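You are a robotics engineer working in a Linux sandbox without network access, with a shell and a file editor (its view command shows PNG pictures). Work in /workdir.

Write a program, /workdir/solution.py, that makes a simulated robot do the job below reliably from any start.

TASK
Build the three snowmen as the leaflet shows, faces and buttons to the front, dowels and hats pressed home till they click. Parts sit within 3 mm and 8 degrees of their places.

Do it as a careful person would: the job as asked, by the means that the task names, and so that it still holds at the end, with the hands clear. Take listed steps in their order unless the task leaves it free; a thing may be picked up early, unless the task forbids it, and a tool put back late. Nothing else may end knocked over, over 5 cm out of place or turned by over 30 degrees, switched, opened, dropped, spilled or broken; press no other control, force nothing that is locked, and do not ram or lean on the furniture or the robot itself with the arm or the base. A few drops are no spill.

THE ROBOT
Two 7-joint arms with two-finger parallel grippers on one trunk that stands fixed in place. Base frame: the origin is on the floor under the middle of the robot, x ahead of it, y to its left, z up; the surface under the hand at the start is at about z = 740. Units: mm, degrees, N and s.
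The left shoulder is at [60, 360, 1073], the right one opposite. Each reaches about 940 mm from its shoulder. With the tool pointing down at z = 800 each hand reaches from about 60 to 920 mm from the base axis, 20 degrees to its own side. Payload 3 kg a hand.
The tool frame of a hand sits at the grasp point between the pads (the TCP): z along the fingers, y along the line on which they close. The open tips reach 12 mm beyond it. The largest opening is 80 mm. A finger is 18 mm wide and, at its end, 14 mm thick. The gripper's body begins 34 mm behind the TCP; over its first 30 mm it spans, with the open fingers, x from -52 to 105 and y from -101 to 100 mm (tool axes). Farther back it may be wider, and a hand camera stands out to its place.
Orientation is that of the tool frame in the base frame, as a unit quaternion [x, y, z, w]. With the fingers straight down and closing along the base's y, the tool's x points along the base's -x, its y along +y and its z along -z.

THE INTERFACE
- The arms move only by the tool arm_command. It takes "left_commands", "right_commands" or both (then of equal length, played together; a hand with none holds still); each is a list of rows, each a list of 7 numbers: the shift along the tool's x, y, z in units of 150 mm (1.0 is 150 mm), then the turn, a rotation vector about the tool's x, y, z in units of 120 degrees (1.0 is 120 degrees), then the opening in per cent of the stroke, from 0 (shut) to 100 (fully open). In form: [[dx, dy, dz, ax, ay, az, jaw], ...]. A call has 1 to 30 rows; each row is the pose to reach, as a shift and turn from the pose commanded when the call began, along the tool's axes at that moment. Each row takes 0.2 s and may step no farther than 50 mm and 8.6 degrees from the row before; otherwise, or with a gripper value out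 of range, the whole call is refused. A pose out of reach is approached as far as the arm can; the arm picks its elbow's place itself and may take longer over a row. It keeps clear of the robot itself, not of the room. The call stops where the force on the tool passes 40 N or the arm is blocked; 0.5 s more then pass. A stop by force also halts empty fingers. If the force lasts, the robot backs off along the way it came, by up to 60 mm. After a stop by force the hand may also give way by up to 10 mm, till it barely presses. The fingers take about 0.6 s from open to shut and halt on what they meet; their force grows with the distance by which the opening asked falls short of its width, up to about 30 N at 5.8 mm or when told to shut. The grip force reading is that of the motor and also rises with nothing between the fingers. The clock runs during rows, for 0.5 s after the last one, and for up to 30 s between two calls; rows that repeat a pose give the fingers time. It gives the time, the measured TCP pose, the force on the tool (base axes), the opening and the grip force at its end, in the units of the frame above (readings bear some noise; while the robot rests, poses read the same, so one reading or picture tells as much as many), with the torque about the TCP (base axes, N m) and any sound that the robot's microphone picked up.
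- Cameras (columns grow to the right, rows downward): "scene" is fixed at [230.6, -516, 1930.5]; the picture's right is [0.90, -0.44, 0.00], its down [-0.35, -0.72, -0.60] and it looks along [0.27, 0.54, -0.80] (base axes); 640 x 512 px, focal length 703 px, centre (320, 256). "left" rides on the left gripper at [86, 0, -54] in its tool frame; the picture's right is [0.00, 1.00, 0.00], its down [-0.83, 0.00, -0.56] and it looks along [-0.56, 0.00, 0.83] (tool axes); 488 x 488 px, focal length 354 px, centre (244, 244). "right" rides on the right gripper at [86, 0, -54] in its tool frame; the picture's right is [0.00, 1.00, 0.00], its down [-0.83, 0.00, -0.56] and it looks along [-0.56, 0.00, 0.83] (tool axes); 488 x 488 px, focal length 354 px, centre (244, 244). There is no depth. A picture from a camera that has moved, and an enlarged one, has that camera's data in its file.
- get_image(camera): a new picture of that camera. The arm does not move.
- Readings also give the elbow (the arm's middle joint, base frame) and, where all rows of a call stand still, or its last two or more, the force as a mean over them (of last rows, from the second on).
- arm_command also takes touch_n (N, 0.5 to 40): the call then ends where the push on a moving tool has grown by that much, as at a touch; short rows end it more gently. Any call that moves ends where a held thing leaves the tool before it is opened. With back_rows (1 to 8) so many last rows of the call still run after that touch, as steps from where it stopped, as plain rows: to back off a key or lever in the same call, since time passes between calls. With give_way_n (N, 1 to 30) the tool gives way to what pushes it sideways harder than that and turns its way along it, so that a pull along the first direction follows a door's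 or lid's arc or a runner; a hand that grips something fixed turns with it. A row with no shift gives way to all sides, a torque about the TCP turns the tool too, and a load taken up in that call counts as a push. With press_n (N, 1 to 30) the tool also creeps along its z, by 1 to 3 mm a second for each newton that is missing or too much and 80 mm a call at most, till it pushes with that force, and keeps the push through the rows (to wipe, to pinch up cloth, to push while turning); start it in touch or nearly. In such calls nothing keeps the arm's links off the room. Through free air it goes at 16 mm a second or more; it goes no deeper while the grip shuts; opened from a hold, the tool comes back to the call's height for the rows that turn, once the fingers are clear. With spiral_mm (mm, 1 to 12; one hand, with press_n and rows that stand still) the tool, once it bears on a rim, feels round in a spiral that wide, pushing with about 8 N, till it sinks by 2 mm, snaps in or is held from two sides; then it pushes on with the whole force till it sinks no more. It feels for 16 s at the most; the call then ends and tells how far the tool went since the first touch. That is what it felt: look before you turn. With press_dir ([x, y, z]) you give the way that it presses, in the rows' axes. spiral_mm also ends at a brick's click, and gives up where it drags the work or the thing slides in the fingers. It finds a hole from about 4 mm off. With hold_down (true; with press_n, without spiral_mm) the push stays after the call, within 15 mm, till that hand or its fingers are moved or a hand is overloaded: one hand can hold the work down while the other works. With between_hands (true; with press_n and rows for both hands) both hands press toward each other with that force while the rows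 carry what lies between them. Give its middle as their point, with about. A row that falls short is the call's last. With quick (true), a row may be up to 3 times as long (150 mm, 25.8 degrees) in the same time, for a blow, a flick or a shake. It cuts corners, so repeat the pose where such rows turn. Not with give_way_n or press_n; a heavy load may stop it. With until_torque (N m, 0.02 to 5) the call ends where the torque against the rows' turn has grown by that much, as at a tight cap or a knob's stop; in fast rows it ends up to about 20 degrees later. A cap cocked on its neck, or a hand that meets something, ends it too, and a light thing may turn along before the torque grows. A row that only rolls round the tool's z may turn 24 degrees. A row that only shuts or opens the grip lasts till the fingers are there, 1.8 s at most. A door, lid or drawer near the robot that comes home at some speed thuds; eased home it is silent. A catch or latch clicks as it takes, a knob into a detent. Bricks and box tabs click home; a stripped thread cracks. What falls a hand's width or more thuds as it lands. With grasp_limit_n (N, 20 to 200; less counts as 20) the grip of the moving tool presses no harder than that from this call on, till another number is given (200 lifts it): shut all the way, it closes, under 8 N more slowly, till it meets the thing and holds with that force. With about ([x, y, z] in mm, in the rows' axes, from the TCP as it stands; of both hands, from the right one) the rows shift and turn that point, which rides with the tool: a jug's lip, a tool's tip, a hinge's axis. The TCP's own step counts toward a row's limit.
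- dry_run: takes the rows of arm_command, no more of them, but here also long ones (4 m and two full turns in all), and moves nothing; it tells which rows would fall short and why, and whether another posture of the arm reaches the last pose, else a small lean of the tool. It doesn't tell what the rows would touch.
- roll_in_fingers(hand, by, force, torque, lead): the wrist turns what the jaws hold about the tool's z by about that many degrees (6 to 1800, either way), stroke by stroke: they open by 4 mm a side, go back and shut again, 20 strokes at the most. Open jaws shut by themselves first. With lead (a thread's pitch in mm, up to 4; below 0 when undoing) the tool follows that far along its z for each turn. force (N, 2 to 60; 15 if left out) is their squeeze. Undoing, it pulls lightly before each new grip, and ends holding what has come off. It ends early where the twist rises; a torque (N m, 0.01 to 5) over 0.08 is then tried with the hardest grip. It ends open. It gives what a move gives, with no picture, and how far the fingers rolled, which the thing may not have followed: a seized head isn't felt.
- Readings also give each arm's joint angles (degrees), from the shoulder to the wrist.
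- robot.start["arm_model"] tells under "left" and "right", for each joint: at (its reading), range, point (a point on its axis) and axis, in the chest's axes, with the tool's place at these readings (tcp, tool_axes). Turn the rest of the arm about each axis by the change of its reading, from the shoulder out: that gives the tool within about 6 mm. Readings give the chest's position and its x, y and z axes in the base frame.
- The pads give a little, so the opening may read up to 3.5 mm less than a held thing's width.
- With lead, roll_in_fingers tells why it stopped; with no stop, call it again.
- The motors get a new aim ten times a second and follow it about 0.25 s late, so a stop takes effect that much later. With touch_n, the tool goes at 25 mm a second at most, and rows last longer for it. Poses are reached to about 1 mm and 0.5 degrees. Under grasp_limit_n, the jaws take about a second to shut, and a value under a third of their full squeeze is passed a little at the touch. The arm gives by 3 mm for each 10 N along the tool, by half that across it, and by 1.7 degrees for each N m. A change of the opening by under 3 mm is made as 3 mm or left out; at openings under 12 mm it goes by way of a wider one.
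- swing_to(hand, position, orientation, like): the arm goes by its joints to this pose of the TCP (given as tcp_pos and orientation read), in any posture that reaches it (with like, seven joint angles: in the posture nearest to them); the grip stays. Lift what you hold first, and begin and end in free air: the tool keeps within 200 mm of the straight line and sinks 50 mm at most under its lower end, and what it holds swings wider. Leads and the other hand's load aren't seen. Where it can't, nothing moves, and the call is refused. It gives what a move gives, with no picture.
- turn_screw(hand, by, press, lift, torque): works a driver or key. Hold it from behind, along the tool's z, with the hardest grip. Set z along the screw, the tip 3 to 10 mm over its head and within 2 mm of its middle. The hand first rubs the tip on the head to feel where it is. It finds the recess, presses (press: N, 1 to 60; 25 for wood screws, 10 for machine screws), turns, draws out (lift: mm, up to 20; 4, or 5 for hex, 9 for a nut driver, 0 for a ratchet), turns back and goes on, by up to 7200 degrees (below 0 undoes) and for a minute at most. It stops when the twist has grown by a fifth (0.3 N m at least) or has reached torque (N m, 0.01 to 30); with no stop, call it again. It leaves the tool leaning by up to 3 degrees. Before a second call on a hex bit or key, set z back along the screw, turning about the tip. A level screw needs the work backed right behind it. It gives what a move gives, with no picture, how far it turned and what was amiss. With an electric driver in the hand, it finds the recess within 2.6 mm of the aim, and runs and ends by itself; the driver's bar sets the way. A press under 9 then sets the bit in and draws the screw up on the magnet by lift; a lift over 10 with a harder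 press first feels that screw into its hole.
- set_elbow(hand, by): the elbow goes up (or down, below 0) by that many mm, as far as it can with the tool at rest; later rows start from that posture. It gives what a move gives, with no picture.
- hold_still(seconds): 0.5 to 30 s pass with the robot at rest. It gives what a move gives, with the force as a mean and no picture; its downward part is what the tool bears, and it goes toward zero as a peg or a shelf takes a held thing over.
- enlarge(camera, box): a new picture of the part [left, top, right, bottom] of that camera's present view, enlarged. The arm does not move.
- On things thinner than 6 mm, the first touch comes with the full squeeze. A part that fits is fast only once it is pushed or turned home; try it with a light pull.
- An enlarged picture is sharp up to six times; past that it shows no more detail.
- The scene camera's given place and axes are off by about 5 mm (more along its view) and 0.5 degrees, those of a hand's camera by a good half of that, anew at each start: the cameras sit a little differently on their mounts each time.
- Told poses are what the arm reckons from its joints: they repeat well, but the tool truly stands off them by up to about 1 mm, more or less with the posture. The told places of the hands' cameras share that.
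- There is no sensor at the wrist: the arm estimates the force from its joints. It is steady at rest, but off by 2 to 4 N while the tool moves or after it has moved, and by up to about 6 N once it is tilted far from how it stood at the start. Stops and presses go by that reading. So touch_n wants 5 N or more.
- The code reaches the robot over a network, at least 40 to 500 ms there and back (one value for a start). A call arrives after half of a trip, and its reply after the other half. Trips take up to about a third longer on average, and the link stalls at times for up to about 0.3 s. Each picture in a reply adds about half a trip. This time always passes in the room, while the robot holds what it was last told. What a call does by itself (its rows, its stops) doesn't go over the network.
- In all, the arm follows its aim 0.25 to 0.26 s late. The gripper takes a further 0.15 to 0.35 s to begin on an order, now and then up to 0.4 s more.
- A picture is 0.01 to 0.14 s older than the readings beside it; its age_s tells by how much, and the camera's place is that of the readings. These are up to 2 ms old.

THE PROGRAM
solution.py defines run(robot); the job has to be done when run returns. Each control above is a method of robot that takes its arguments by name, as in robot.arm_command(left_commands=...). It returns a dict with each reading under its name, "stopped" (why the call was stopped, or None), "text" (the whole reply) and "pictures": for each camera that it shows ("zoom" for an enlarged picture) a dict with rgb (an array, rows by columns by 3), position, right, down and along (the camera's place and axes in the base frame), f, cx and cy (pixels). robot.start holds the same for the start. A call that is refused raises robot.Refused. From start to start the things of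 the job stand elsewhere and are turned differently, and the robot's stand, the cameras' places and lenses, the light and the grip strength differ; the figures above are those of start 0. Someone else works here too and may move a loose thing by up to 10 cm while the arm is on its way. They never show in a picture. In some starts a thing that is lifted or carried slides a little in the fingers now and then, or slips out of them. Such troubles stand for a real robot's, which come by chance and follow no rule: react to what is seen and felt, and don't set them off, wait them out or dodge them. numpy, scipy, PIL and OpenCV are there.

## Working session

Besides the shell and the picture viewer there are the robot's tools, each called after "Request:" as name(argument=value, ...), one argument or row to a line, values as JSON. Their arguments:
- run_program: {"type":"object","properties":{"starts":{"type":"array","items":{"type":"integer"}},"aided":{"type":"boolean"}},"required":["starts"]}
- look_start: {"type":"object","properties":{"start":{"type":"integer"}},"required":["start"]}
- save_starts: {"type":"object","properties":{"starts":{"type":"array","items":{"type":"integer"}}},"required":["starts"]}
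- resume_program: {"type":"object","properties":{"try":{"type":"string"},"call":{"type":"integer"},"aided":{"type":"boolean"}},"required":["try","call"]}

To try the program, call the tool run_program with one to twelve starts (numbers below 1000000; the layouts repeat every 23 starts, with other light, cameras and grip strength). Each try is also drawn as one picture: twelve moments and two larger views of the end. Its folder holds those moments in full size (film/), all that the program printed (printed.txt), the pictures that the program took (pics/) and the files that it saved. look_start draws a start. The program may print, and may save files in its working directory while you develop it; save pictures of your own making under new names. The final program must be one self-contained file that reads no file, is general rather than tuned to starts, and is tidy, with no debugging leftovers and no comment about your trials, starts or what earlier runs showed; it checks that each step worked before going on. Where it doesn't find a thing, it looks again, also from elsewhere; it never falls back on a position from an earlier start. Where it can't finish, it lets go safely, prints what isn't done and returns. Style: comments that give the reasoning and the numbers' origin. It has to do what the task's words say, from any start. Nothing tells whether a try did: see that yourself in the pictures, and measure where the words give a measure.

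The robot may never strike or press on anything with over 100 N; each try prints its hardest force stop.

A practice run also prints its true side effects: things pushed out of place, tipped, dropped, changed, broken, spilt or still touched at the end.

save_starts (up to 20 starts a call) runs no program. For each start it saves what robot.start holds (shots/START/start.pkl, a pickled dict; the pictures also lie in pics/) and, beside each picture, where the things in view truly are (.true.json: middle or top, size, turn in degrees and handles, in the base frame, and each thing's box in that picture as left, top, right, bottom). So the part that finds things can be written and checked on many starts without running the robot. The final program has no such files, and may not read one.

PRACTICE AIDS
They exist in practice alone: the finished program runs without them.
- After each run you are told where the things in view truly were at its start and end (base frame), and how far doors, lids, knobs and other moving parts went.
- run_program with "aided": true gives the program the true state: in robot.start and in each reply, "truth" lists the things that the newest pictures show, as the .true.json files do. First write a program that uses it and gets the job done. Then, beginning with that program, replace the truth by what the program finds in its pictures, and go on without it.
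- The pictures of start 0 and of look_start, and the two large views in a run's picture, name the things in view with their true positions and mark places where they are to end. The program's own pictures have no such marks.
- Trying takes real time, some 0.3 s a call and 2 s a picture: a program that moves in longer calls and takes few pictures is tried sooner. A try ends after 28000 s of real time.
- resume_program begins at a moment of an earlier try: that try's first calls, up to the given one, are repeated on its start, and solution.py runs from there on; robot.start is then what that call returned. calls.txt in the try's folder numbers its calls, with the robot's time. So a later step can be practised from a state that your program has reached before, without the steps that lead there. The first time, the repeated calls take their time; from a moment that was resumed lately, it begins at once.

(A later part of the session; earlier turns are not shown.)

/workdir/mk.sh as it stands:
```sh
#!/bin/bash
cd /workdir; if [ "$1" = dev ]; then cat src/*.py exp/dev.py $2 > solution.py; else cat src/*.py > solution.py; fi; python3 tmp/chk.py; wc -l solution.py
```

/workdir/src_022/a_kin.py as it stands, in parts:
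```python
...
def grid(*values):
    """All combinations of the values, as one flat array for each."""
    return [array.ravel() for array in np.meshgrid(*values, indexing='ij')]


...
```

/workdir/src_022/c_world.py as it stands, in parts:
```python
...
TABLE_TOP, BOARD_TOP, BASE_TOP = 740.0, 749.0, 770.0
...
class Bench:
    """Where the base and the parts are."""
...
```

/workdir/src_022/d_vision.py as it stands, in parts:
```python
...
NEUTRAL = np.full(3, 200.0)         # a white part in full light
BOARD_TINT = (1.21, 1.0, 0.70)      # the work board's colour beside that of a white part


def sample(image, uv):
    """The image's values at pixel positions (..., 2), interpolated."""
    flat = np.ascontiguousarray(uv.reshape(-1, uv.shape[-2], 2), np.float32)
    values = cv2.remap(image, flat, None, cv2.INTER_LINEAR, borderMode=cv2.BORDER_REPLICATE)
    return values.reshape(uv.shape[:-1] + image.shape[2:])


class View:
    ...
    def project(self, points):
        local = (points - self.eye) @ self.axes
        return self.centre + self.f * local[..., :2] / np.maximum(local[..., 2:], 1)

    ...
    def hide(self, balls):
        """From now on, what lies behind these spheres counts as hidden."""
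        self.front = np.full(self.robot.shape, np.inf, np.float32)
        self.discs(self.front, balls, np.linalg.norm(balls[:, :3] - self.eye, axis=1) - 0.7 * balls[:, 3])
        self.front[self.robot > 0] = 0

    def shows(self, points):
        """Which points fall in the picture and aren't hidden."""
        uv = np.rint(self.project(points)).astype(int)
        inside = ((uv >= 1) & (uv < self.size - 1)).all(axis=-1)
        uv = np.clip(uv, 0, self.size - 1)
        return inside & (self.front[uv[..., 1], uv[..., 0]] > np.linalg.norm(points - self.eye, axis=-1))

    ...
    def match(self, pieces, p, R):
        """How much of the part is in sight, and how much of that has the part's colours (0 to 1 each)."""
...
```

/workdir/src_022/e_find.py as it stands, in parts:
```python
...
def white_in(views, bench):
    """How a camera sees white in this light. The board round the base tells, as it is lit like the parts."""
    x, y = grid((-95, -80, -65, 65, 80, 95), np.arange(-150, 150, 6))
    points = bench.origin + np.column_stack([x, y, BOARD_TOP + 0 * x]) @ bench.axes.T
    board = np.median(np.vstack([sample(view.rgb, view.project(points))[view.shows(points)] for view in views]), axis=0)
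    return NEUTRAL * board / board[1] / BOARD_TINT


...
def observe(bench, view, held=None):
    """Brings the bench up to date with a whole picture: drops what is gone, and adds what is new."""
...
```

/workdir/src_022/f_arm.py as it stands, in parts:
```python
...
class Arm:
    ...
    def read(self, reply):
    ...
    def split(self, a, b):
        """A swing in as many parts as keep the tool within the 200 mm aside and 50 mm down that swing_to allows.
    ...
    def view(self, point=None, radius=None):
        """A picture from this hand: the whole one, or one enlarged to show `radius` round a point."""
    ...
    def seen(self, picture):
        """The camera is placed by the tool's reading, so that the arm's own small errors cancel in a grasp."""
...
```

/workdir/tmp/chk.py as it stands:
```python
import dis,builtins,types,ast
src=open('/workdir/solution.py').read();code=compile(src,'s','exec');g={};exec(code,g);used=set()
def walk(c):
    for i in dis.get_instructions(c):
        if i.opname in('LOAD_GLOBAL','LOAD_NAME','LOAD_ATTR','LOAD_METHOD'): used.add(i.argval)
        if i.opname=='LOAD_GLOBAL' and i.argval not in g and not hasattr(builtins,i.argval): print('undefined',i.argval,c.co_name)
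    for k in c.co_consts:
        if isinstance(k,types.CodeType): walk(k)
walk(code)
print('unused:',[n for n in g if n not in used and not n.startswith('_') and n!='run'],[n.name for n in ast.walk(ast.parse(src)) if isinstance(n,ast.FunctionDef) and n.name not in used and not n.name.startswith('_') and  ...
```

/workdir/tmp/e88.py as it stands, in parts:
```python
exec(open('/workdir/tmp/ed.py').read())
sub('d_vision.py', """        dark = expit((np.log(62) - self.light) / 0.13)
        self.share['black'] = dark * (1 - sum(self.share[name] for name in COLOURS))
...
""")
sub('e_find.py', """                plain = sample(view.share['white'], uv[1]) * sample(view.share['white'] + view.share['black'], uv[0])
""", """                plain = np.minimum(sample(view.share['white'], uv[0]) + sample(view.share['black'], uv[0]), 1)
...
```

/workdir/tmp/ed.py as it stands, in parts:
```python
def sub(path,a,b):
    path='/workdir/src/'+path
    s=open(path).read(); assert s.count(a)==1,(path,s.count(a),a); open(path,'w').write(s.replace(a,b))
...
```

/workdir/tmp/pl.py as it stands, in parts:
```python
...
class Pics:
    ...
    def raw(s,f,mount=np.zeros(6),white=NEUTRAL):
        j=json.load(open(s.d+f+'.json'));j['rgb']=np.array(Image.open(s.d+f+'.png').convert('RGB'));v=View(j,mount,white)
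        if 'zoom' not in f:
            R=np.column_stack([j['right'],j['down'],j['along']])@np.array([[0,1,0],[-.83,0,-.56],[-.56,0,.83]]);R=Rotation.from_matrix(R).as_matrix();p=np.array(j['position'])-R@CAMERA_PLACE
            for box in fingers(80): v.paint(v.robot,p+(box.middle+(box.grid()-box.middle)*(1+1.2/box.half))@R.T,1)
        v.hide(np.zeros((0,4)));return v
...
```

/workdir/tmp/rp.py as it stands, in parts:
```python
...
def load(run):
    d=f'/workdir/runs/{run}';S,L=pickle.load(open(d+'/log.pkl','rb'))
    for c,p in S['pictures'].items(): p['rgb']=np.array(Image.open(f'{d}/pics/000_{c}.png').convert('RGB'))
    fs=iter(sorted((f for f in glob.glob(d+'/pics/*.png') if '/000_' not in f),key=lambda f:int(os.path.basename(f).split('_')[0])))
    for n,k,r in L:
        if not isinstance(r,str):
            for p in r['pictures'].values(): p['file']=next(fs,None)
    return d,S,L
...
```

View /workdir/tmp/g.png

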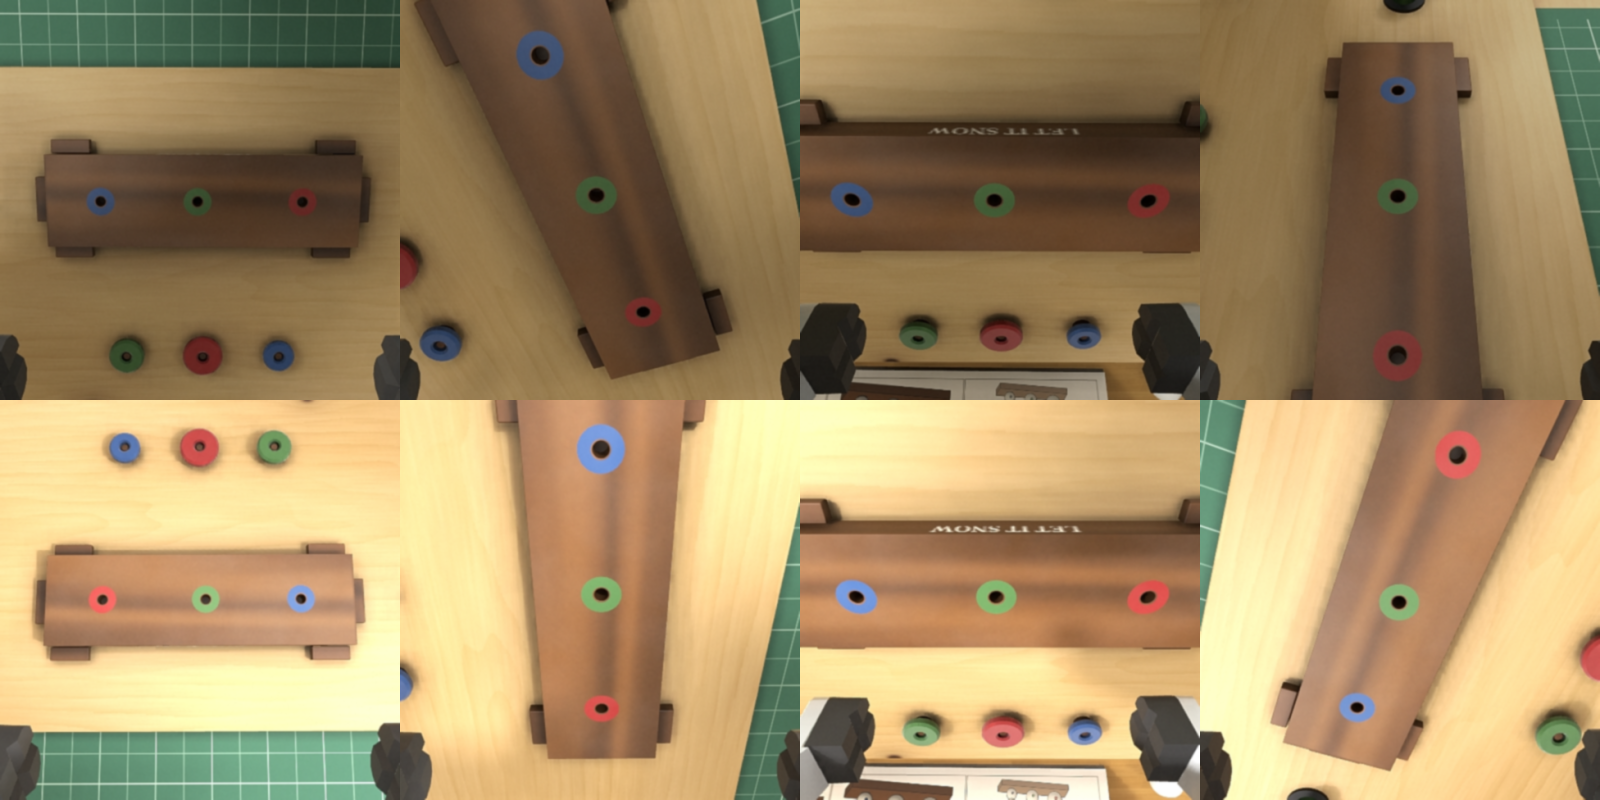

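```bash
cd /workdir && cat > tmp/t92.py <<'E'
exec(open('/workdir/tmp/pl.py').read())
from multiprocessing import Pool
def one(run):
    try:
        P=Pics(run)
    except Exception as e: return run,None
    z=[f for f in P.fs if 'zoom' in f]
    first_right=next(int(f.split('_')[0]) for f in P.fs if 'right' in f and not f.startswith('00'))
    out={}
    b=P.bench
    for h,zz in (('left',z[:4]),('right',[f for f in z if int(f.split('_')[0])<first_right][-4:])):
        x, y = grid((-95, -80, -65, 65, 80, 95), np.arange(-150, 150, 6))
        points = b.origin + np.column_stack([x, y, BOARD_TOP + 0 * x]) @ b.axes.T
        x, y = grid((-32,-26,-20,20,26,32), np.arange(-120, 120, 6))
        base = b.origin + np.column_stack([x, y, BASE_TOP + 0 * x]) @ b.axes.T
        vs=[P.raw(f,P.cal[h][0]) for f in zz]
        out[h]=dict(board=[sample(v.rgb, v.project(points))[v.shows(points)] for v in vs],base=[sample(v.rgb, v.project(base))[v.shows(base)] for v in vs],mount=P.cal[h][0],white=P.cal[h][1])
    out['origin'],out['axes']=b.origin,b.axes
    return run,out
runs=sorted(os.listdir('runs'));seen=set();use=[]
for r in runs[::-1]:
    s=r.split('start')[1]
    if int(r[:3])>=15 and s not in seen and r[:3]!='029': seen.add(s);use.append(r)
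with Pool(os.cpu_count()) as p: res=dict(p.map(one,use))
pickle.dump(res,open('tmp/expo.pkl','wb'))
rows=[]
for r,o in res.items():
    if not o: print('fail',r);continue
    for h in('left','right'):
        s=np.vstack(o[h]['board']);m=np.median(s,0);u=s[s[:,0]<245];mu=np.median(u,0) if len(u) else m*0;bs=np.median(np.vstack(o[h]['base']),0)
        rows.append((m[1],r,h,np.round(m),round((s[:,0]>245).mean(),2),np.round(m/m[1],2),np.round(mu/mu[1],2),np.round(bs),np.round(bs/bs[1]/(mu/mu[1]),2),round(bs[1]/m[1],2)))
rows.sort(key=lambda r:r[0])
for r in rows[:8]+rows[len(rows)//2-2:len(rows)//2+2]+rows[-22:]: print(*r[1:])
print(len(rows),np.percentile([r[0] for r in rows],[0,5,25,50,75,95,100]))
a=np.array([r[8] for r in rows]);print(a.mean(0),a.std(0))
a=np.array([r[6] for r in rows]);print(a.mean(0),a.std(0))
E
nproc; time python3 tmp/t92.py
```

```text
2
017_start49 left [141. 113.  71.] 0.01 [1.25 1.   0.63] [1.25 1.   0.63] [89. 63. 42.] [1.14 1.   1.05] 0.56
017_start53 left [138. 113.  78.] 0.0 [1.22 1.   0.69] [1.22 1.   0.69] [92. 65. 44.] [1.16 1.   0.98] 0.58
027_start90 left [142. 113.  71.] 0.0 [1.25 1.   0.63] [1.25 1.   0.63] [87. 62. 41.] [1.13 1.   1.07] 0.54
015_start34 left [144. 115.  77.] 0.04 [1.25 1.   0.67] [1.26 1.   0.67] [86. 61. 43.] [1.11 1.   1.05] 0.54
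026_start79 left [147. 117.  80.] 0.0 [1.26 1.   0.69] [1.26 1.   0.69] [94. 65. 46.] [1.14 1.   1.03] 0.56
031_start124 left [146. 117.  76.] 0.0 [1.25 1.   0.65] [1.25 1.   0.65] [91. 64. 44.] [1.13 1.   1.06] 0.55
027_start87 left [150. 117.  75.] 0.0 [1.28 1.   0.64] [1.28 1.   0.64] [91. 63. 42.] [1.13 1.   1.03] 0.54
018_start73 left [150. 118.  78.] 0.0 [1.27 1.   0.66] [1.27 1.   0.66] [91. 63. 43.] [1.12 1.   1.03] 0.54
031_start131 right [195. 159. 110.] 0.0 [1.23 1.   0.69] [1.23 1.   0.69] [132.  89.  57.] [1.21 1.   0.93] 0.56
028_start103 right [191. 159. 111.] 0.0 [1.2 1.  0.7] [1.2 1.  0.7] [124.  88.  63.] [1.18 1.   1.02] 0.55
030_start120 left [199. 160. 108.] 0.03 [1.24 1.   0.67] [1.25 1.   0.68] [130.  92.  64.] [1.13 1.   1.02] 0.58
018_start70 left [197. 161. 102.] 0.01 [1.23 1.   0.63] [1.23 1.   0.63] [131.  94.  61.] [1.13 1.   1.04] 0.58
027_start90 right [224. 188. 127.] 0.14 [1.19 1.   0.67] [1.19 1.   0.68] [150. 108.  73.] [1.17 1.   1.  ] 0.58
026_start82 right [214. 188. 137.] 0.05 [1.14 1.   0.73] [1.13 1.   0.73] [146. 110.  77.] [1.17 1.   0.96] 0.58
028_start112 right [219. 188. 139.] 0.12 [1.16 1.   0.74] [1.16 1.   0.74] [150. 110.  79.] [1.17 1.   0.98] 0.58
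030_start107 right [224. 189. 134.] 0.11 [1.19 1.   0.71] [1.19 1.   0.71] [149. 109.  79.] [1.15 1.   1.02] 0.58
031_start123 right [228. 189. 127.] 0.14 [1.21 1.   0.67] [1.21 1.   0.68] [152. 109.  74.] [1.15 1.   1.01] 0.58
015_start36 right [218. 189. 142.] 0.07 [1.15 1.   0.75] [1.15 1.   0.75] [150. 110.  81.] [1.18 1.   0.99] 0.58
028_start105 right [223. 191. 137.] 0.13 [1.16 1.   0.71] [1.17 1.   0.71] [152. 111.  76.] [1.17 1.   0.97] 0.58
018_start75 right [218. 192. 135.] 0.0 [1.14 1.   0.7 ] [1.14 1.   0.7 ] [150. 109.  71.] [1.2  1.   0.92] 0.57
027_start96 right [221. 192. 138.] 0.12 [1.15 1.   0.72] [1.15 1.   0.71] [151. 112.  79.] [1.17 1.   0.99] 0.58
018_start77 right [228. 192. 139.] 0.15 [1.19 1.   0.72] [1.19 1.   0.72] [152. 111.  81.] [1.15 1.   1.01] 0.58
030_start119 right [229. 193. 130.] 0.24 [1.19 1.   0.67] [1.19 1.   0.68] [155. 111.  74.] [1.17 1.   0.98] 0.58
027_start88 right [231. 193. 135.] 0.19 [1.19 1.   0.7 ] [1.2 1.  0.7] [159. 114.  80.] [1.16 1.   1.  ] 0.59
028_start104 right [232. 194. 136.] 0.27 [1.2 1.  0.7] [1.21 1.   0.69] [159. 113.  76.] [1.16 1.   0.98] 0.58
017_start55 right [234. 196. 134.] 0.22 [1.19 1.   0.68] [1.19 1.   0.67] [161. 115.  76.] [1.18 1.   0.99] 0.58
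017_start66 right [242. 201. 147.] 0.44 [1.2  1.   0.73] [1.2  1.   0.72] [166. 118.  86.] [1.17 1.   1.01] 0.59
031_start128 right [246. 204. 140.] 0.53 [1.21 1.   0.69] [1.21 1.   0.68] [168. 118.  80.] [1.17 1.   0.99] 0.58
017_start65 right [235. 208. 156.] 0.26 [1.13 1.   0.75] [1.13 1.   0.75] [161. 124.  93.] [1.15 1.   1.01] 0.6
030_start120 right [254. 216. 152.] 0.68 [1.17 1.   0.7 ] [1.22 1.   0.69] [178. 126.  83.] [1.16 1.   0.97] 0.58
026_start1021 right [246. 217. 159.] 0.53 [1.14 1.   0.73] [1.14 1.   0.72] [168. 126.  92.] [1.17 1.   1.  ] 0.58
031_start132 right [254. 219. 151.] 0.83 [1.16 1.   0.69] [1.27 1.   0.65] [186. 129.  87.] [1.14 1.   1.04] 0.59
031_start130 right [255. 232. 163.] 0.86 [1.1 1.  0.7] [1.23 1.   0.68] [187. 135.  97.] [1.13 1.   1.06] 0.58
017_start46 right [254. 250. 185.] 0.78 [1.01 1.   0.74] [1.19 1.   0.68] [203. 150. 109.] [1.13 1.   1.06] 0.6
180 [112.71 119.08 132.59 159.48 180.06 193.96 250.35]
[1.15 1.   1.02] [0.02 0.   0.04]
[1.22 1.   0.68] [0.04 0.   0.03]
real	0m35.393s
user	1m0.058s
sys	0m4.815s
```

```bash
cd /workdir && cat > tmp/t93.py <<'E'
# hat discovery in the first survey picture of the right camera, old and new white
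exec(open('/workdir/tmp/pl.py').read())
from multiprocessing import Pool
E=pickle.load(open('tmp/expo.pkl','rb'))
class Q(Pics):
    def __init__(s,run):
        s.d='/workdir/runs/%s/pics/'%run
        s.fs=sorted((f[:-4] for f in os.listdir(s.d) if f.endswith('.png')),key=lambda f:int(f.split('_')[0]))
        s.bench=Bench();s.bench.origin,s.bench.axes=E[run]['origin'],E[run]['axes']
def new_white(o):
    s=np.vstack(o['board']);b=np.median(s[s[:,0]<=max(245,np.percentile(s[:,0],5))],0);return NEUTRAL*b/b[1]/BOARD_TINT
def one(run):
    P=Q(run);o=E[run]['right'];f=next(f for f in P.fs if 'right' in f and not f.startswith('00'));out=[]
    for w in o['white'],new_white(o):
        v=P.raw(f,o['mount'],w);P.bench.things=[];observe(P.bench,v)
        hats=[t for t in P.bench.things if t.shape.kind=='hat'];v.hide(np.zeros((0,4)))
        out.append((len(hats),[round(v.match(t.shape.pieces,t.p,t.R)[1],2) for t in hats]))
    tops=[sample(v.rgb,v.project((t.p+t.shape.high*Z)[None]))[0] for t in hats]
    return np.median(np.vstack(o['board']),0)[1],run,out,np.round(np.mean(tops,0)) if tops else None
if __name__=='__main__':
    with Pool(2) as p: res=p.map(one,[r for r in E if E[r]])
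    for r in sorted(res,key=lambda r:r[0]): print(round(r[0]),r[1],[(n,[float(x) for x in a]) for n,a in r[2]],r[3])
E
time python3 tmp/t93.py
```

```text
121 030_start114 [(3, [0.77, 0.78, 0.82]), (3, [0.77, 0.78, 0.82])] [36. 35. 35.]
156 028_start102 [(3, [0.71, 0.76, 0.74]), (3, [0.71, 0.76, 0.74])] [46. 44. 45.]
158 015_start29 [(3, [0.73, 0.73, 0.71]), (3, [0.73, 0.73, 0.71])] [51. 50. 48.]
159 031_start131 [(3, [0.68, 0.72, 0.73]), (3, [0.68, 0.72, 0.73])] [51. 48. 47.]
159 028_start103 [(3, [0.7, 0.74, 0.73]), (3, [0.7, 0.74, 0.73])] [55. 52. 51.]
162 026_start84 [(3, [0.72, 0.73, 0.71]), (3, [0.72, 0.73, 0.71])] [48. 45. 45.]
162 015_start39 [(3, [0.67, 0.72, 0.68]), (3, [0.67, 0.72, 0.68])] [55. 52. 53.]
163 015_start44 [(3, [0.6, 0.62, 0.66]), (3, [0.6, 0.62, 0.66])] [59. 57. 55.]
163 027_start92 [(3, [0.7, 0.73, 0.74]), (3, [0.7, 0.73, 0.74])] [54. 53. 52.]
163 018_start76 [(3, [0.64, 0.67, 0.65]), (3, [0.64, 0.67, 0.65])] [57. 56. 55.]
163 027_start91 [(3, [0.66, 0.67, 0.65]), (3, [0.66, 0.68, 0.65])] [53. 51. 50.]
164 015_start30 [(3, [0.66, 0.69, 0.68]), (3, [0.66, 0.69, 0.68])] [61. 58. 58.]
165 015_start37 [(3, [0.72, 0.76, 0.75]), (3, [0.72, 0.76, 0.75])] [49. 49. 48.]
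166 018_start78 [(3, [0.68, 0.72, 0.66]), (3, [0.68, 0.72, 0.66])] [54. 53. 52.]
166 027_start99 [(3, [0.66, 0.68, 0.67]), (3, [0.66, 0.68, 0.67])] [66. 63. 63.]
167 017_start53 [(3, [0.69, 0.71, 0.69]), (3, [0.7, 0.71, 0.7])] [56. 55. 54.]
167 031_start125 [(3, [0.63, 0.67, 0.68]), (3, [0.63, 0.66, 0.67])] [58. 56. 55.]
168 026_start1007 [(3, [0.67, 0.67, 0.67]), (3, [0.67, 0.67, 0.67])] [61. 59. 58.]
169 026_start74 [(3, [0.65, 0.67, 0.71]), (3, [0.65, 0.67, 0.71])] [58. 56. 56.]
169 027_start87 [(3, [0.68, 0.71, 0.74]), (3, [0.68, 0.71, 0.74])] [51. 49. 49.]
170 026_start86 [(3, [0.69, 0.73, 0.7]), (3, [0.69, 0.73, 0.7])] [53. 52. 50.]
170 027_start98 [(3, [0.68, 0.69, 0.65]), (3, [0.68, 0.69, 0.65])] [61. 59. 59.]
170 018_start73 [(3, [0.7, 0.75, 0.73]), (3, [0.7, 0.75, 0.73])] [57. 55. 54.]
170 026_start1115 [(3, [0.59, 0.63, 0.67]), (3, [0.59, 0.63, 0.67])] [55. 53. 52.]
171 026_start85 [(3, [0.68, 0.71, 0.7]), (3, [0.68, 0.71, 0.7])] [54. 53. 53.]
171 028_start110 [(3, [0.67, 0.69, 0.69]), (3, [0.67, 0.69, 0.69])] [58. 56. 55.]
172 031_start122 [(3, [0.68, 0.68, 0.66]), (3, [0.68, 0.68, 0.66])] [58. 56. 55.]
172 026_start72 [(3, [0.67, 0.72, 0.73]), (3, [0.67, 0.72, 0.73])] [58. 57. 57.]
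172 030_start113 [(3, [0.68, 0.72, 0.69]), (3, [0.68, 0.72, 0.69])] [55. 53. 53.]
173 015_start38 [(3, [0.66, 0.66, 0.64]), (3, [0.66, 0.66, 0.64])] [54. 52. 50.]
173 030_start116 [(3, [0.63, 0.68, 0.67]), (3, [0.63, 0.68, 0.67])] [59. 57. 57.]
173 031_start124 [(3, [0.57, 0.61, 0.55]), (3, [0.58, 0.62, 0.56])] [67. 65. 64.]
173 028_start111 [(3, [0.65, 0.67, 0.62]), (3, [0.66, 0.68, 0.63])] [54. 52. 51.]
173 026_start79 [(3, [0.68, 0.7, 0.67]), (3, [0.68, 0.7, 0.67])] [54. 52. 51.]
174 018_start69 [(3, [0.59, 0.62, 0.65]), (3, [0.59, 0.62, 0.65])] [60. 59. 58.]
174 028_start106 [(3, [0.64, 0.68, 0.68]), (3, [0.64, 0.68, 0.68])] [64. 62. 61.]
176 015_start35 [(3, [0.61, 0.64, 0.64]), (3, [0.61, 0.64, 0.64])] [54. 51. 49.]
177 030_start117 [(3, [0.57, 0.58, 0.6]), (3, [0.57, 0.58, 0.6])] [66. 63. 62.]
177 026_start83 [(3, [0.71, 0.73, 0.73]), (3, [0.71, 0.73, 0.73])] [52. 51. 50.]
177 015_start34 [(3, [0.59, 0.66, 0.63]), (3, [0.59, 0.66, 0.63])] [64. 63. 63.]
177 017_start50 [(3, [0.6, 0.68, 0.68]), (3, [0.6, 0.68, 0.68])] [60. 56. 55.]
178 015_start24 [(3, [0.59, 0.66, 0.67]), (3, [0.59, 0.66, 0.67])] [61. 58. 57.]
178 031_start129 [(3, [0.62, 0.65, 0.6]), (3, [0.62, 0.65, 0.6])] [60. 58. 58.]
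178 030_start101 [(3, [0.58, 0.65, 0.61]), (3, [0.58, 0.66, 0.62])] [63. 61. 59.]
179 018_start71 [(3, [0.67, 0.71, 0.71]), (3, [0.67, 0.71, 0.72])] [58. 56. 56.]
179 027_start89 [(3, [0.6, 0.66, 0.65]), (3, [0.6, 0.66, 0.65])] [67. 65. 63.]
180 017_start56 [(3, [0.61, 0.62, 0.54]), (3, [0.61, 0.62, 0.54])] [64. 61. 60.]
181 031_start126 [(3, [0.64, 0.67, 0.67]), (3, [0.65, 0.67, 0.67])] [58. 56. 54.]
181 017_start48 [(3, [0.67, 0.72, 0.71]), (3, [0.67, 0.72, 0.71])] [57. 55. 54.]
181 017_start64 [(3, [0.66, 0.7, 0.72]), (3, [0.65, 0.69, 0.71])] [57. 54. 53.]
181 018_start80 [(3, [0.61, 0.64, 0.62]), (3, [0.61, 0.64, 0.63])] [58. 54. 52.]
182 017_start60 [(3, [0.72, 0.74, 0.68]), (3, [0.72, 0.74, 0.68])] [59. 58. 56.]
183 017_start49 [(3, [0.71, 0.78, 0.72]), (3, [0.71, 0.78, 0.72])] [51. 49. 48.]
183 031_start127 [(3, [0.57, 0.62, 0.65]), (3, [0.57, 0.62, 0.65])] [62. 58. 56.]
183 017_start51 [(3, [0.65, 0.68, 0.66]), (3, [0.64, 0.67, 0.65])] [55. 53. 53.]
184 030_start121 [(3, [0.47, 0.53, 0.55]), (3, [0.47, 0.53, 0.55])] [70. 68. 66.]
184 030_start100 [(3, [0.57, 0.63, 0.6]), (3, [0.57, 0.63, 0.61])] [61. 57. 56.]
184 028_start109 [(3, [0.62, 0.66, 0.68]), (3, [0.62, 0.67, 0.68])] [56. 54. 54.]
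185 030_start115 [(3, [0.67, 0.68, 0.67]), (3, [0.68, 0.69, 0.68])] [55. 53. 52.]
185 031_start133 [(3, [0.68, 0.69, 0.69]), (3, [0.69, 0.7, 0.69])] [56. 54. 53.]
186 030_start118 [(3, [0.68, 0.72, 0.67]), (3, [0.69, 0.73, 0.67])] [57. 54. 52.]
187 027_start93 [(3, [0.47, 0.51, 0.52]), (3, [0.51, 0.55, 0.55])] [71. 69. 69.]
187 015_start31 [(3, [0.51, 0.58, 0.54]), (3, [0.54, 0.61, 0.57])] [70. 67. 66.]
187 015_start40 [(3, [0.64, 0.68, 0.61]), (3, [0.65, 0.7, 0.62])] [56. 53. 53.]
187 026_start81 [(3, [0.54, 0.63, 0.68]), (3, [0.56, 0.65, 0.69])] [62. 59. 57.]
187 028_start108 [(3, [0.62, 0.64, 0.59]), (3, [0.63, 0.66, 0.61])] [55. 52. 52.]
188 018_start70 [(3, [0.57, 0.6, 0.6]), (3, [0.58, 0.61, 0.62])] [68. 65. 65.]
188 027_start94 [(3, [0.59, 0.63, 0.56]), (3, [0.58, 0.61, 0.55])] [66. 63. 62.]
188 027_start90 [(3, [0.67, 0.71, 0.67]), (3, [0.67, 0.71, 0.67])] [58. 56. 55.]
188 026_start82 [(3, [0.67, 0.67, 0.63]), (3, [0.66, 0.67, 0.63])] [60. 58. 56.]
188 028_start112 [(3, [0.67, 0.72, 0.65]), (3, [0.67, 0.72, 0.65])] [58. 56. 56.]
189 030_start107 [(3, [0.63, 0.65, 0.65]), (3, [0.63, 0.66, 0.65])] [55. 53. 52.]
189 031_start123 [(3, [0.55, 0.62, 0.66]), (3, [0.56, 0.62, 0.66])] [64. 61. 60.]
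189 015_start36 [(3, [0.64, 0.66, 0.64]), (3, [0.65, 0.67, 0.64])] [62. 60. 59.]
191 028_start105 [(3, [0.6, 0.65, 0.61]), (3, [0.61, 0.66, 0.61])] [62. 59. 58.]
192 018_start75 [(3, [0.65, 0.6, 0.46]), (3, [0.65, 0.6, 0.46])] [65. 61. 59.]
192 027_start96 [(3, [0.6, 0.65, 0.66]), (3, [0.6, 0.65, 0.66])] [61. 60. 59.]
192 018_start77 [(3, [0.66, 0.7, 0.7]), (3, [0.66, 0.7, 0.7])] [56. 53. 52.]
193 030_start119 [(3, [0.52, 0.61, 0.59]), (3, [0.53, 0.62, 0.59])] [64. 61. 60.]
193 027_start88 [(3, [0.52, 0.55, 0.55]), (3, [0.53, 0.56, 0.56])] [66. 63. 62.]
194 028_start104 [(3, [0.54, 0.58, 0.6]), (3, [0.58, 0.63, 0.64])] [62. 59. 57.]
196 017_start55 [(2, [0.54, 0.54]), (3, [0.56, 0.57, 0.45])] [74. 70. 69.]
201 017_start66 [(3, [0.6, 0.62, 0.67]), (3, [0.62, 0.64, 0.68])] [61. 59. 58.]
204 031_start128 [(3, [0.57, 0.63, 0.61]), (3, [0.59, 0.65, 0.64])] [63. 61. 60.]
208 017_start65 [(3, [0.51, 0.58, 0.58]), (3, [0.53, 0.6, 0.6])] [66. 64. 62.]
216 030_start120 [(0, []), (2, [0.49, 0.54])] [82. 80. 80.]
217 026_start1021 [(3, [0.57, 0.59, 0.46]), (3, [0.6, 0.63, 0.51])] [70. 67. 66.]
219 031_start132 [(0, []), (3, [0.58, 0.63, 0.62])] [73. 70. 70.]
232 031_start130 [(0, []), (3, [0.5, 0.55, 0.6])] [85. 83. 85.]
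250 017_start46 [(0, []), (3, [0.45, 0.52, 0.51])] [84. 83. 84.]
real	0m20.465s
user	0m37.506s
sys	0m0.792s
```

```bash
cd /workdir && cat > tmp/t94.py <<'E'
exec(open('/workdir/tmp/t93.py').read().split("def one")[0])
def one(run):
    P=Q(run);out=[]
    for h in 'left','right':
        o=E[run][h];s=np.vstack(o['board'])
        fs=[f for f in P.fs if h in f and not f.startswith('00')][:4 if h=='left' else 1];lev=[]
        x,y=grid(np.arange(-100,200,10),np.r_[np.arange(-430,-160,10),np.arange(160,430,10)])
        pts=P.bench.origin+np.column_stack([x,y,BOARD_TOP+0*x])@P.bench.axes.T
        for f in fs:
            v=P.raw(f,o['mount']);lev.append(sample(v.rgb,v.project(pts))[v.shows(pts)][:,1])
        im=np.array(Image.open(P.d+'000_%s.png'%h).convert('RGB'));w=np.median(np.hstack([im[405:425,2:12],im[405:425,476:486]]).reshape(-1,3),axis=0)
        out.append([np.median(s[:,1]),np.percentile(s[:,1],95),np.median(np.concatenate(lev)),np.percentile(np.concatenate(lev),90),w[1]])
    return run,out
with Pool(2) as p: res=p.map(one,[r for r in E if E[r]])
A=np.array([o for r,o in res])
for i,h in enumerate(('left','right')):
    print(h);print(np.percentile(A[:,i],[0,5,25,50,75,95,100],axis=0));print(np.corrcoef(A[:,i].T))
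print(np.corrcoef(A[:,0,0],A[:,1,0]))
for k in np.argsort(-A[:,0,2])[:8]: print(res[k][0],A[k,0],A[k,1])
E
time python3 tmp/t94.py
```

```text
left
[[112.71 148.38 116.71 135.57 132.  ]
 [116.81 154.73 128.65 143.47 167.  ]
 [123.74 169.92 135.57 154.44 188.25]
 [133.13 182.79 143.06 163.16 202.  ]
 [141.38 194.33 151.53 171.51 218.  ]
 [158.81 212.1  172.21 194.56 246.52]
 [186.96 254.31 204.66 222.33 255.  ]]
[[1.   0.59 0.78 0.71 0.44]
 [0.59 1.   0.64 0.61 0.42]
 [0.78 0.64 1.   0.92 0.49]
 [0.71 0.61 0.92 1.   0.44]
 [0.44 0.42 0.49 0.44 1.  ]]
right
[[120.83 148.42  89.84 106.67  72.5 ]
 [160.41 190.68 113.15 143.28 148.85]
 [170.28 202.59 122.3  155.87 186.  ]
 [179.2  213.73 130.27 163.79 207.25]
 [187.85 227.47 135.95 173.72 227.75]
 [212.75 247.94 155.53 198.94 253.  ]
 [250.35 254.77 177.19 222.57 255.  ]]
[[1.   0.91 0.8  0.86 0.31]
 [0.91 1.   0.65 0.78 0.28]
 [0.8  0.65 1.   0.92 0.34]
 [0.86 0.78 0.92 1.   0.3 ]
 [0.31 0.28 0.34 0.3  1.  ]]
[[1.   0.18]
 [0.18 1.  ]]
030_start101 [186.96 225.78 204.66 222.33 254.  ] [178.05 207.12 133.85 163.63 244.  ]
015_start38 [184.91 254.31 192.35 210.   199.5 ] [172.66 195.51 118.06 150.36 196.  ]
017_start46 [157.19 218.06 182.06 194.49 235.  ] [250.35 254.67 176.48 222.51 227.  ]
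030_start120 [160.13 198.86 176.73 198.69 238.  ] [216.45 247.24 173.84 204.51 255.  ]
017_start60 [148.21 211.37 172.82 194.62 255.  ] [181.97 213.94 130.17 168.63 206.  ]
018_start70 [160.57 191.65 171.45 185.72 235.  ] [187.62 219.   147.08 177.02 219.  ]
030_start121 [167.59 202.19 168.8  203.78 176.  ] [183.63 212.18 151.98 175.49 209.  ]
030_start100 [134.77 223.06 162.73 176.4  204.  ] [183.83 221.69 127.23 171.19 213.  ]
real	0m9.324s
user	0m15.369s
sys	0m1.223s
```

```bash
cd /workdir && cat > tmp/e1.py <<'E'
exec(open('/workdir/tmp/ed.py').read())
sub('e_find.py','''    board = np.median(np.vstack([sample(view.rgb, view.project(points))[view.shows(points)] for view in views]), axis=0)
    return NEUTRAL * board / board[1] / BOARD_TINT
''','''    board = np.vstack([sample(view.rgb, view.project(points))[view.shows(points)] for view in views])
    # A bright camera clips the red at 255; then only the board's shaded patches keep their tint.
    tint = np.median(board[board[:, 0] <= max(245, np.percentile(board[:, 0], 5))], axis=0)
    # Too bright a picture is toned down; a dark one may only show the arm's shadow, and is left as it is.
    return NEUTRAL * tint / tint[1] / BOARD_TINT * max(1, np.median(board[:, 1]) / BOARD_GREEN)
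''')
sub('d_vision.py','''BOARD_TINT = (1.21, 1.0, 0.70)      # the work board's colour beside that of a white part
''','''BOARD_TINT = (1.21, 1.0, 0.70)      # the work board's colour beside that of a white part
BOARD_GREEN = 165.0                 # its brightness in the light for which the limits below were measured
''')
E
python3 tmp/e1.py && sed -i 's|return NEUTRAL\*b/b\[1\]/BOARD_TINT|return NEUTRAL*b/b[1]/BOARD_TINT*max(1,np.median(s[:,1])/BOARD_GREEN)|' tmp/t93.py && python3 tmp/t93.py | awk 'NR%6==1 || NR>80'; ls shots | wc -l; ls shots | sort -n | tr '\n' ' '
```

```text
121 030_start114 [(3, [0.77, 0.78, 0.82]), (3, [0.77, 0.78, 0.82])] [36. 35. 35.]
162 015_start39 [(3, [0.67, 0.72, 0.68]), (3, [0.67, 0.72, 0.68])] [55. 52. 53.]
165 015_start37 [(3, [0.72, 0.76, 0.75]), (3, [0.72, 0.76, 0.75])] [49. 49. 48.]
169 026_start74 [(3, [0.65, 0.67, 0.71]), (3, [0.66, 0.68, 0.72])] [56. 54. 54.]
171 026_start85 [(3, [0.68, 0.71, 0.7]), (3, [0.69, 0.71, 0.71])] [52. 51. 51.]
173 030_start116 [(3, [0.63, 0.68, 0.67]), (3, [0.65, 0.7, 0.69])] [56. 55. 54.]
176 015_start35 [(3, [0.61, 0.64, 0.64]), (3, [0.64, 0.66, 0.68])] [50. 48. 46.]
178 031_start129 [(3, [0.62, 0.65, 0.6]), (3, [0.65, 0.68, 0.64])] [56. 54. 53.]
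181 017_start48 [(3, [0.67, 0.72, 0.71]), (3, [0.7, 0.75, 0.75])] [52. 50. 49.]
183 017_start51 [(3, [0.65, 0.68, 0.66]), (3, [0.67, 0.71, 0.7])] [50. 48. 47.]
186 030_start118 [(3, [0.68, 0.72, 0.67]), (3, [0.72, 0.77, 0.72])] [50. 48. 47.]
188 018_start70 [(3, [0.57, 0.6, 0.6]), (3, [0.65, 0.68, 0.68])] [60. 57. 57.]
189 031_start123 [(3, [0.55, 0.62, 0.66]), (3, [0.64, 0.69, 0.73])] [56. 53. 52.]
193 030_start119 [(3, [0.52, 0.61, 0.59]), (3, [0.62, 0.7, 0.68])] [55. 53. 51.]
194 028_start104 [(3, [0.54, 0.58, 0.6]), (3, [0.67, 0.71, 0.72])] [53. 50. 49.]
196 017_start55 [(2, [0.54, 0.54]), (3, [0.67, 0.69, 0.59])] [63. 60. 59.]
201 017_start66 [(3, [0.6, 0.62, 0.67]), (3, [0.7, 0.72, 0.76])] [50. 48. 47.]
204 031_start128 [(3, [0.57, 0.63, 0.61]), (3, [0.69, 0.74, 0.74])] [51. 49. 49.]
208 017_start65 [(3, [0.51, 0.58, 0.58]), (3, [0.65, 0.7, 0.71])] [52. 51. 49.]
216 030_start120 [(0, []), (3, [0.64, 0.68, 0.68])] [61. 59. 59.]
217 026_start1021 [(3, [0.57, 0.59, 0.46]), (3, [0.71, 0.75, 0.68])] [53. 51. 50.]
219 031_start132 [(0, []), (3, [0.7, 0.75, 0.75])] [55. 53. 53.]
232 031_start130 [(0, []), (3, [0.68, 0.73, 0.77])] [60. 59. 61.]
250 017_start46 [(0, []), (3, [0.67, 0.73, 0.73])] [56. 55. 55.]
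163
0 1 2 3 4 5 6 7 8 9 10 11 12 13 14 15 16 17 18 19 20 21 22 73 79 1000 1001 1002 1003 1004 1005 1006 1007 1008 1009 1010 1011 1012 1013 1014 1015 1016 1017 1018 1019 1020 1021 1022 1023 1024 1025 1026 1027 1028 1029 1030 1031 1032 1033 1034 1035 1036 1037 1038 1039 1040 1041 1042 1043 1044 1045 1046 1047 1048 1049 1050 1051 1052 1053 1054 1055 1056 1057 1058 1059 1060 1061 1062 1063 1064 1065 1066 1067 1068 1069 1070 1071 1072 1073 1074 1075 1076 1077 1078 1079 1080 1081 1082 1083 1084 1085 1086 1087 1088 1089 1090 1091 1092 1093 1094 1095 1096 1097 1098 1099 1100 1101 1102 1103 1104 1105 1106 1107 1108 1109 1110 1111 1112 1113 1114 1115 1116 1117 1118 1119 1120 1121 1122 1123 1124 1125 1126 1127 1128 1129 1130 1131 1132 1133 1134 1135 1136 1137 
```

```bash
cd /workdir && cat > tmp/t95.py <<'E'
exec(open('/workdir/tmp/lib.py').read())
import os
def stats(d,origin):
    out=[]
    for h in 'left','right':
        j=json.load(open(d+'000_%s.json'%h));im=np.array(Image.open(d+'000_%s.png'%h).convert('RGB')).astype(np.float32)
        g=im[...,1]
        # fingers: pad (dark) and white
        pad=np.median(np.hstack([im[370:400,62:85],im[370:400,403:426]]).reshape(-1,3),0)
        w=np.median(np.hstack([im[405:425,2:12],im[405:425,476:486]]).reshape(-1,3),axis=0)
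        noise=1.4826*np.median(np.abs(g-cv2.medianBlur(g,3)))+0*g.mean()
        hp=g-cv2.GaussianBlur(g,(0,0),1.0);noise=1.4826*np.median(np.abs(hp))
        gx=np.hypot(cv2.Sobel(g,cv2.CV_32F,1,0),cv2.Sobel(g,cv2.CV_32F,0,1));g2=cv2.GaussianBlur(g,(0,0),2);gy=np.hypot(cv2.Sobel(g2,cv2.CV_32F,1,0),cv2.Sobel(g2,cv2.CV_32F,0,1))
        m=gy>np.percentile(gy,99);sharp=np.percentile(gx[m],90)/np.percentile(gy[m],90)
        out.append([np.median(g),np.percentile(g,90),pad[1],np.log(pad[0]/pad[1]),np.log(pad[2]/pad[1]),noise,sharp])
    return out
S={int(s):stats(f'shots/{s}/pics/',None) for s in os.listdir('shots') if int(s)>=1000}
T={}
for r in sorted(os.listdir('runs')):
    if int(r[:3])>=26: T[int(r.split('start')[1])]=stats(f'runs/{r}/pics/',None)
names='median p90 pad a b noise sharp'.split()
for i,h in enumerate(('left','right')):
    for k,n in enumerate(names):
        t=np.array([v[i][k] for v in T.values()]);o=sorted(S,key=lambda s:S[s][i][k])
        print(h,n,'tested %.2f..%.2f..%.2f'%(t.min(),np.median(t),t.max()),'low',[(s,round(float(S[s][i][k]),2)) for s in o[:3]],'high',[(s,round(float(S[s][i][k]),2)) for s in o[-3:]])
for s in 130,120,132,101,114,107: print(s,np.array(T[s]).round(2).tolist())
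E
python3 tmp/t95.py
```

```text
Traceback (most recent call last):
  File "/workdir/tmp/t95.py", line 20, in <module>
    if int(r[:3])>=26: T[int(r.split('start')[1])]=stats(f'runs/{r}/pics/',None)
                                                   ~~~~~^^^^^^^^^^^^^^^^^^^^^^^^
  File "/workdir/tmp/t95.py", line 6, in stats
    j=json.load(open(d+'000_%s.json'%h));im=np.array(Image.open(d+'000_%s.png'%h).convert('RGB')).astype(np.float32)
                ~~~~^^^^^^^^^^^^^^^^^^^
FileNotFoundError: [Errno 2] No such file or directory: 'runs/029_start107/pics/000_left.json'
```

```bash
cd /workdir && sed -i 's/if int(r\[:3\])>=26:/if int(r[:3])>=26 and r[:3]!="029":/' tmp/t95.py && python3 tmp/t95.py
```

```text
left median tested 85.00..110.00..157.00 low [(1131, 86.0), (1077, 86.0), (1028, 87.0)] high [(1084, 143.0), (1039, 158.0), (1019, 174.0)]
left p90 tested 120.00..169.00..242.00 low [(1131, 134.0), (1028, 135.0), (1023, 136.0)] high [(1117, 209.0), (1039, 233.0), (1019, 253.0)]
left pad tested 36.00..62.00..81.00 low [(1034, 44.0), (1098, 45.0), (1031, 47.0)] high [(1026, 87.0), (1039, 88.0), (1019, 95.0)]
left a tested -0.03..0.04..0.13 low [(1033, -0.07), (1085, -0.07), (1090, -0.05)] high [(1001, 0.13), (1050, 0.14), (1057, 0.16)]
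left b tested -0.14..-0.05..0.04 low [(1082, -0.17), (1063, -0.15), (1034, -0.15)] high [(1128, 0.03), (1033, 0.06), (1090, 0.07)]
left noise tested 0.88..1.47..2.59 low [(1113, 0.84), (1007, 0.88), (1020, 0.88)] high [(1128, 2.55), (1120, 2.71), (1041, 2.87)]
left sharp tested 1.81..2.71..3.42 low [(1021, 1.98), (1049, 1.99), (1134, 2.03)] high [(1124, 3.34), (1032, 3.35), (1099, 3.35)]
right median tested 93.00..124.00..172.00 low [(1020, 93.0), (1031, 94.0), (1018, 96.0)] high [(1117, 152.0), (1100, 156.0), (1017, 162.0)]
right p90 tested 123.00..169.00..218.00 low [(1020, 140.0), (1041, 142.0), (1101, 144.0)] high [(1017, 208.0), (1117, 210.0), (1065, 212.0)]
right pad tested 42.00..69.00..121.00 low [(1113, 48.0), (1000, 49.0), (1034, 50.0)] high [(1117, 112.0), (1017, 118.0), (1100, 128.0)]
right a tested -0.03..0.03..0.13 low [(1050, -0.16), (1096, -0.05), (1062, -0.05)] high [(1133, 0.16), (1104, 0.17), (1024, 0.21)]
right b tested -0.20..-0.04..0.03 low [(1034, -0.2), (1104, -0.18), (1024, -0.15)] high [(1078, 0.04), (1050, 0.04), (1096, 0.06)]
right noise tested 0.90..1.38..2.49 low [(1043, 0.76), (1001, 0.86), (1076, 0.91)] high [(1024, 2.49), (1003, 2.49), (1117, 2.51)]
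right sharp tested 1.92..2.39..3.20 low [(1039, 1.95), (1115, 1.96), (1111, 1.96)] high [(1117, 3.14), (1100, 3.17), (1055, 3.28)]
130 [[94.0, 148.0, 53.0, 0.019999999552965164, -0.05999999865889549, 1.4700000286102295, 3.240000009536743], [172.0, 217.0, 83.0, 0.05000000074505806, -0.05000000074505806, 1.4199999570846558, 2.9600000381469727]]
120 [[129.0, 199.0, 72.0, 0.05000000074505806, -0.029999999329447746, 2.5899999141693115, 2.630000114440918], [167.0, 218.0, 92.0, 0.05000000074505806, -0.029999999329447746, 1.3700000047683716, 2.7899999618530273]]
132 [[120.0, 186.0, 57.0, 0.12999999523162842, -0.12999999523162842, 1.7300000190734863, 3.319999933242798], [138.0, 196.0, 67.0, 0.10000000149011612, -0.07999999821186066, 1.4800000190734863, 2.950000047683716]]
101 [[157.0, 242.0, 73.5, 0.009999999776482582, -0.05999999865889549, 1.3600000143051147, 3.0399999618530273], [135.0, 168.0, 97.0, 0.019999999552965164, -0.009999999776482582, 1.8200000524520874, 2.509999990463257]]
114 [[101.0, 169.0, 67.0, 0.07000000029802322, -0.05000000074505806, 2.5199999809265137, 2.859999895095825], [93.0, 123.0, 70.0, 0.03999999910593033, -0.05999999865889549, 1.4800000190734863, 2.2699999809265137]]
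107 [[119.0, 185.0, 74.0, 0.05000000074505806, -0.03999999910593033, 2.549999952316284, 2.7699999809265137], [143.0, 181.0, 102.0, 0.0, 0.019999999552965164, 1.2000000476837158, 2.0299999713897705]]
```

```bash
cd /workdir && cp -r src src_023 && ./mk.sh && awk 'length>120' solution.py | wc -l
```

```text
unused: [] ['misses', 'clearness', 'fitted']
2290 solution.py
0
```

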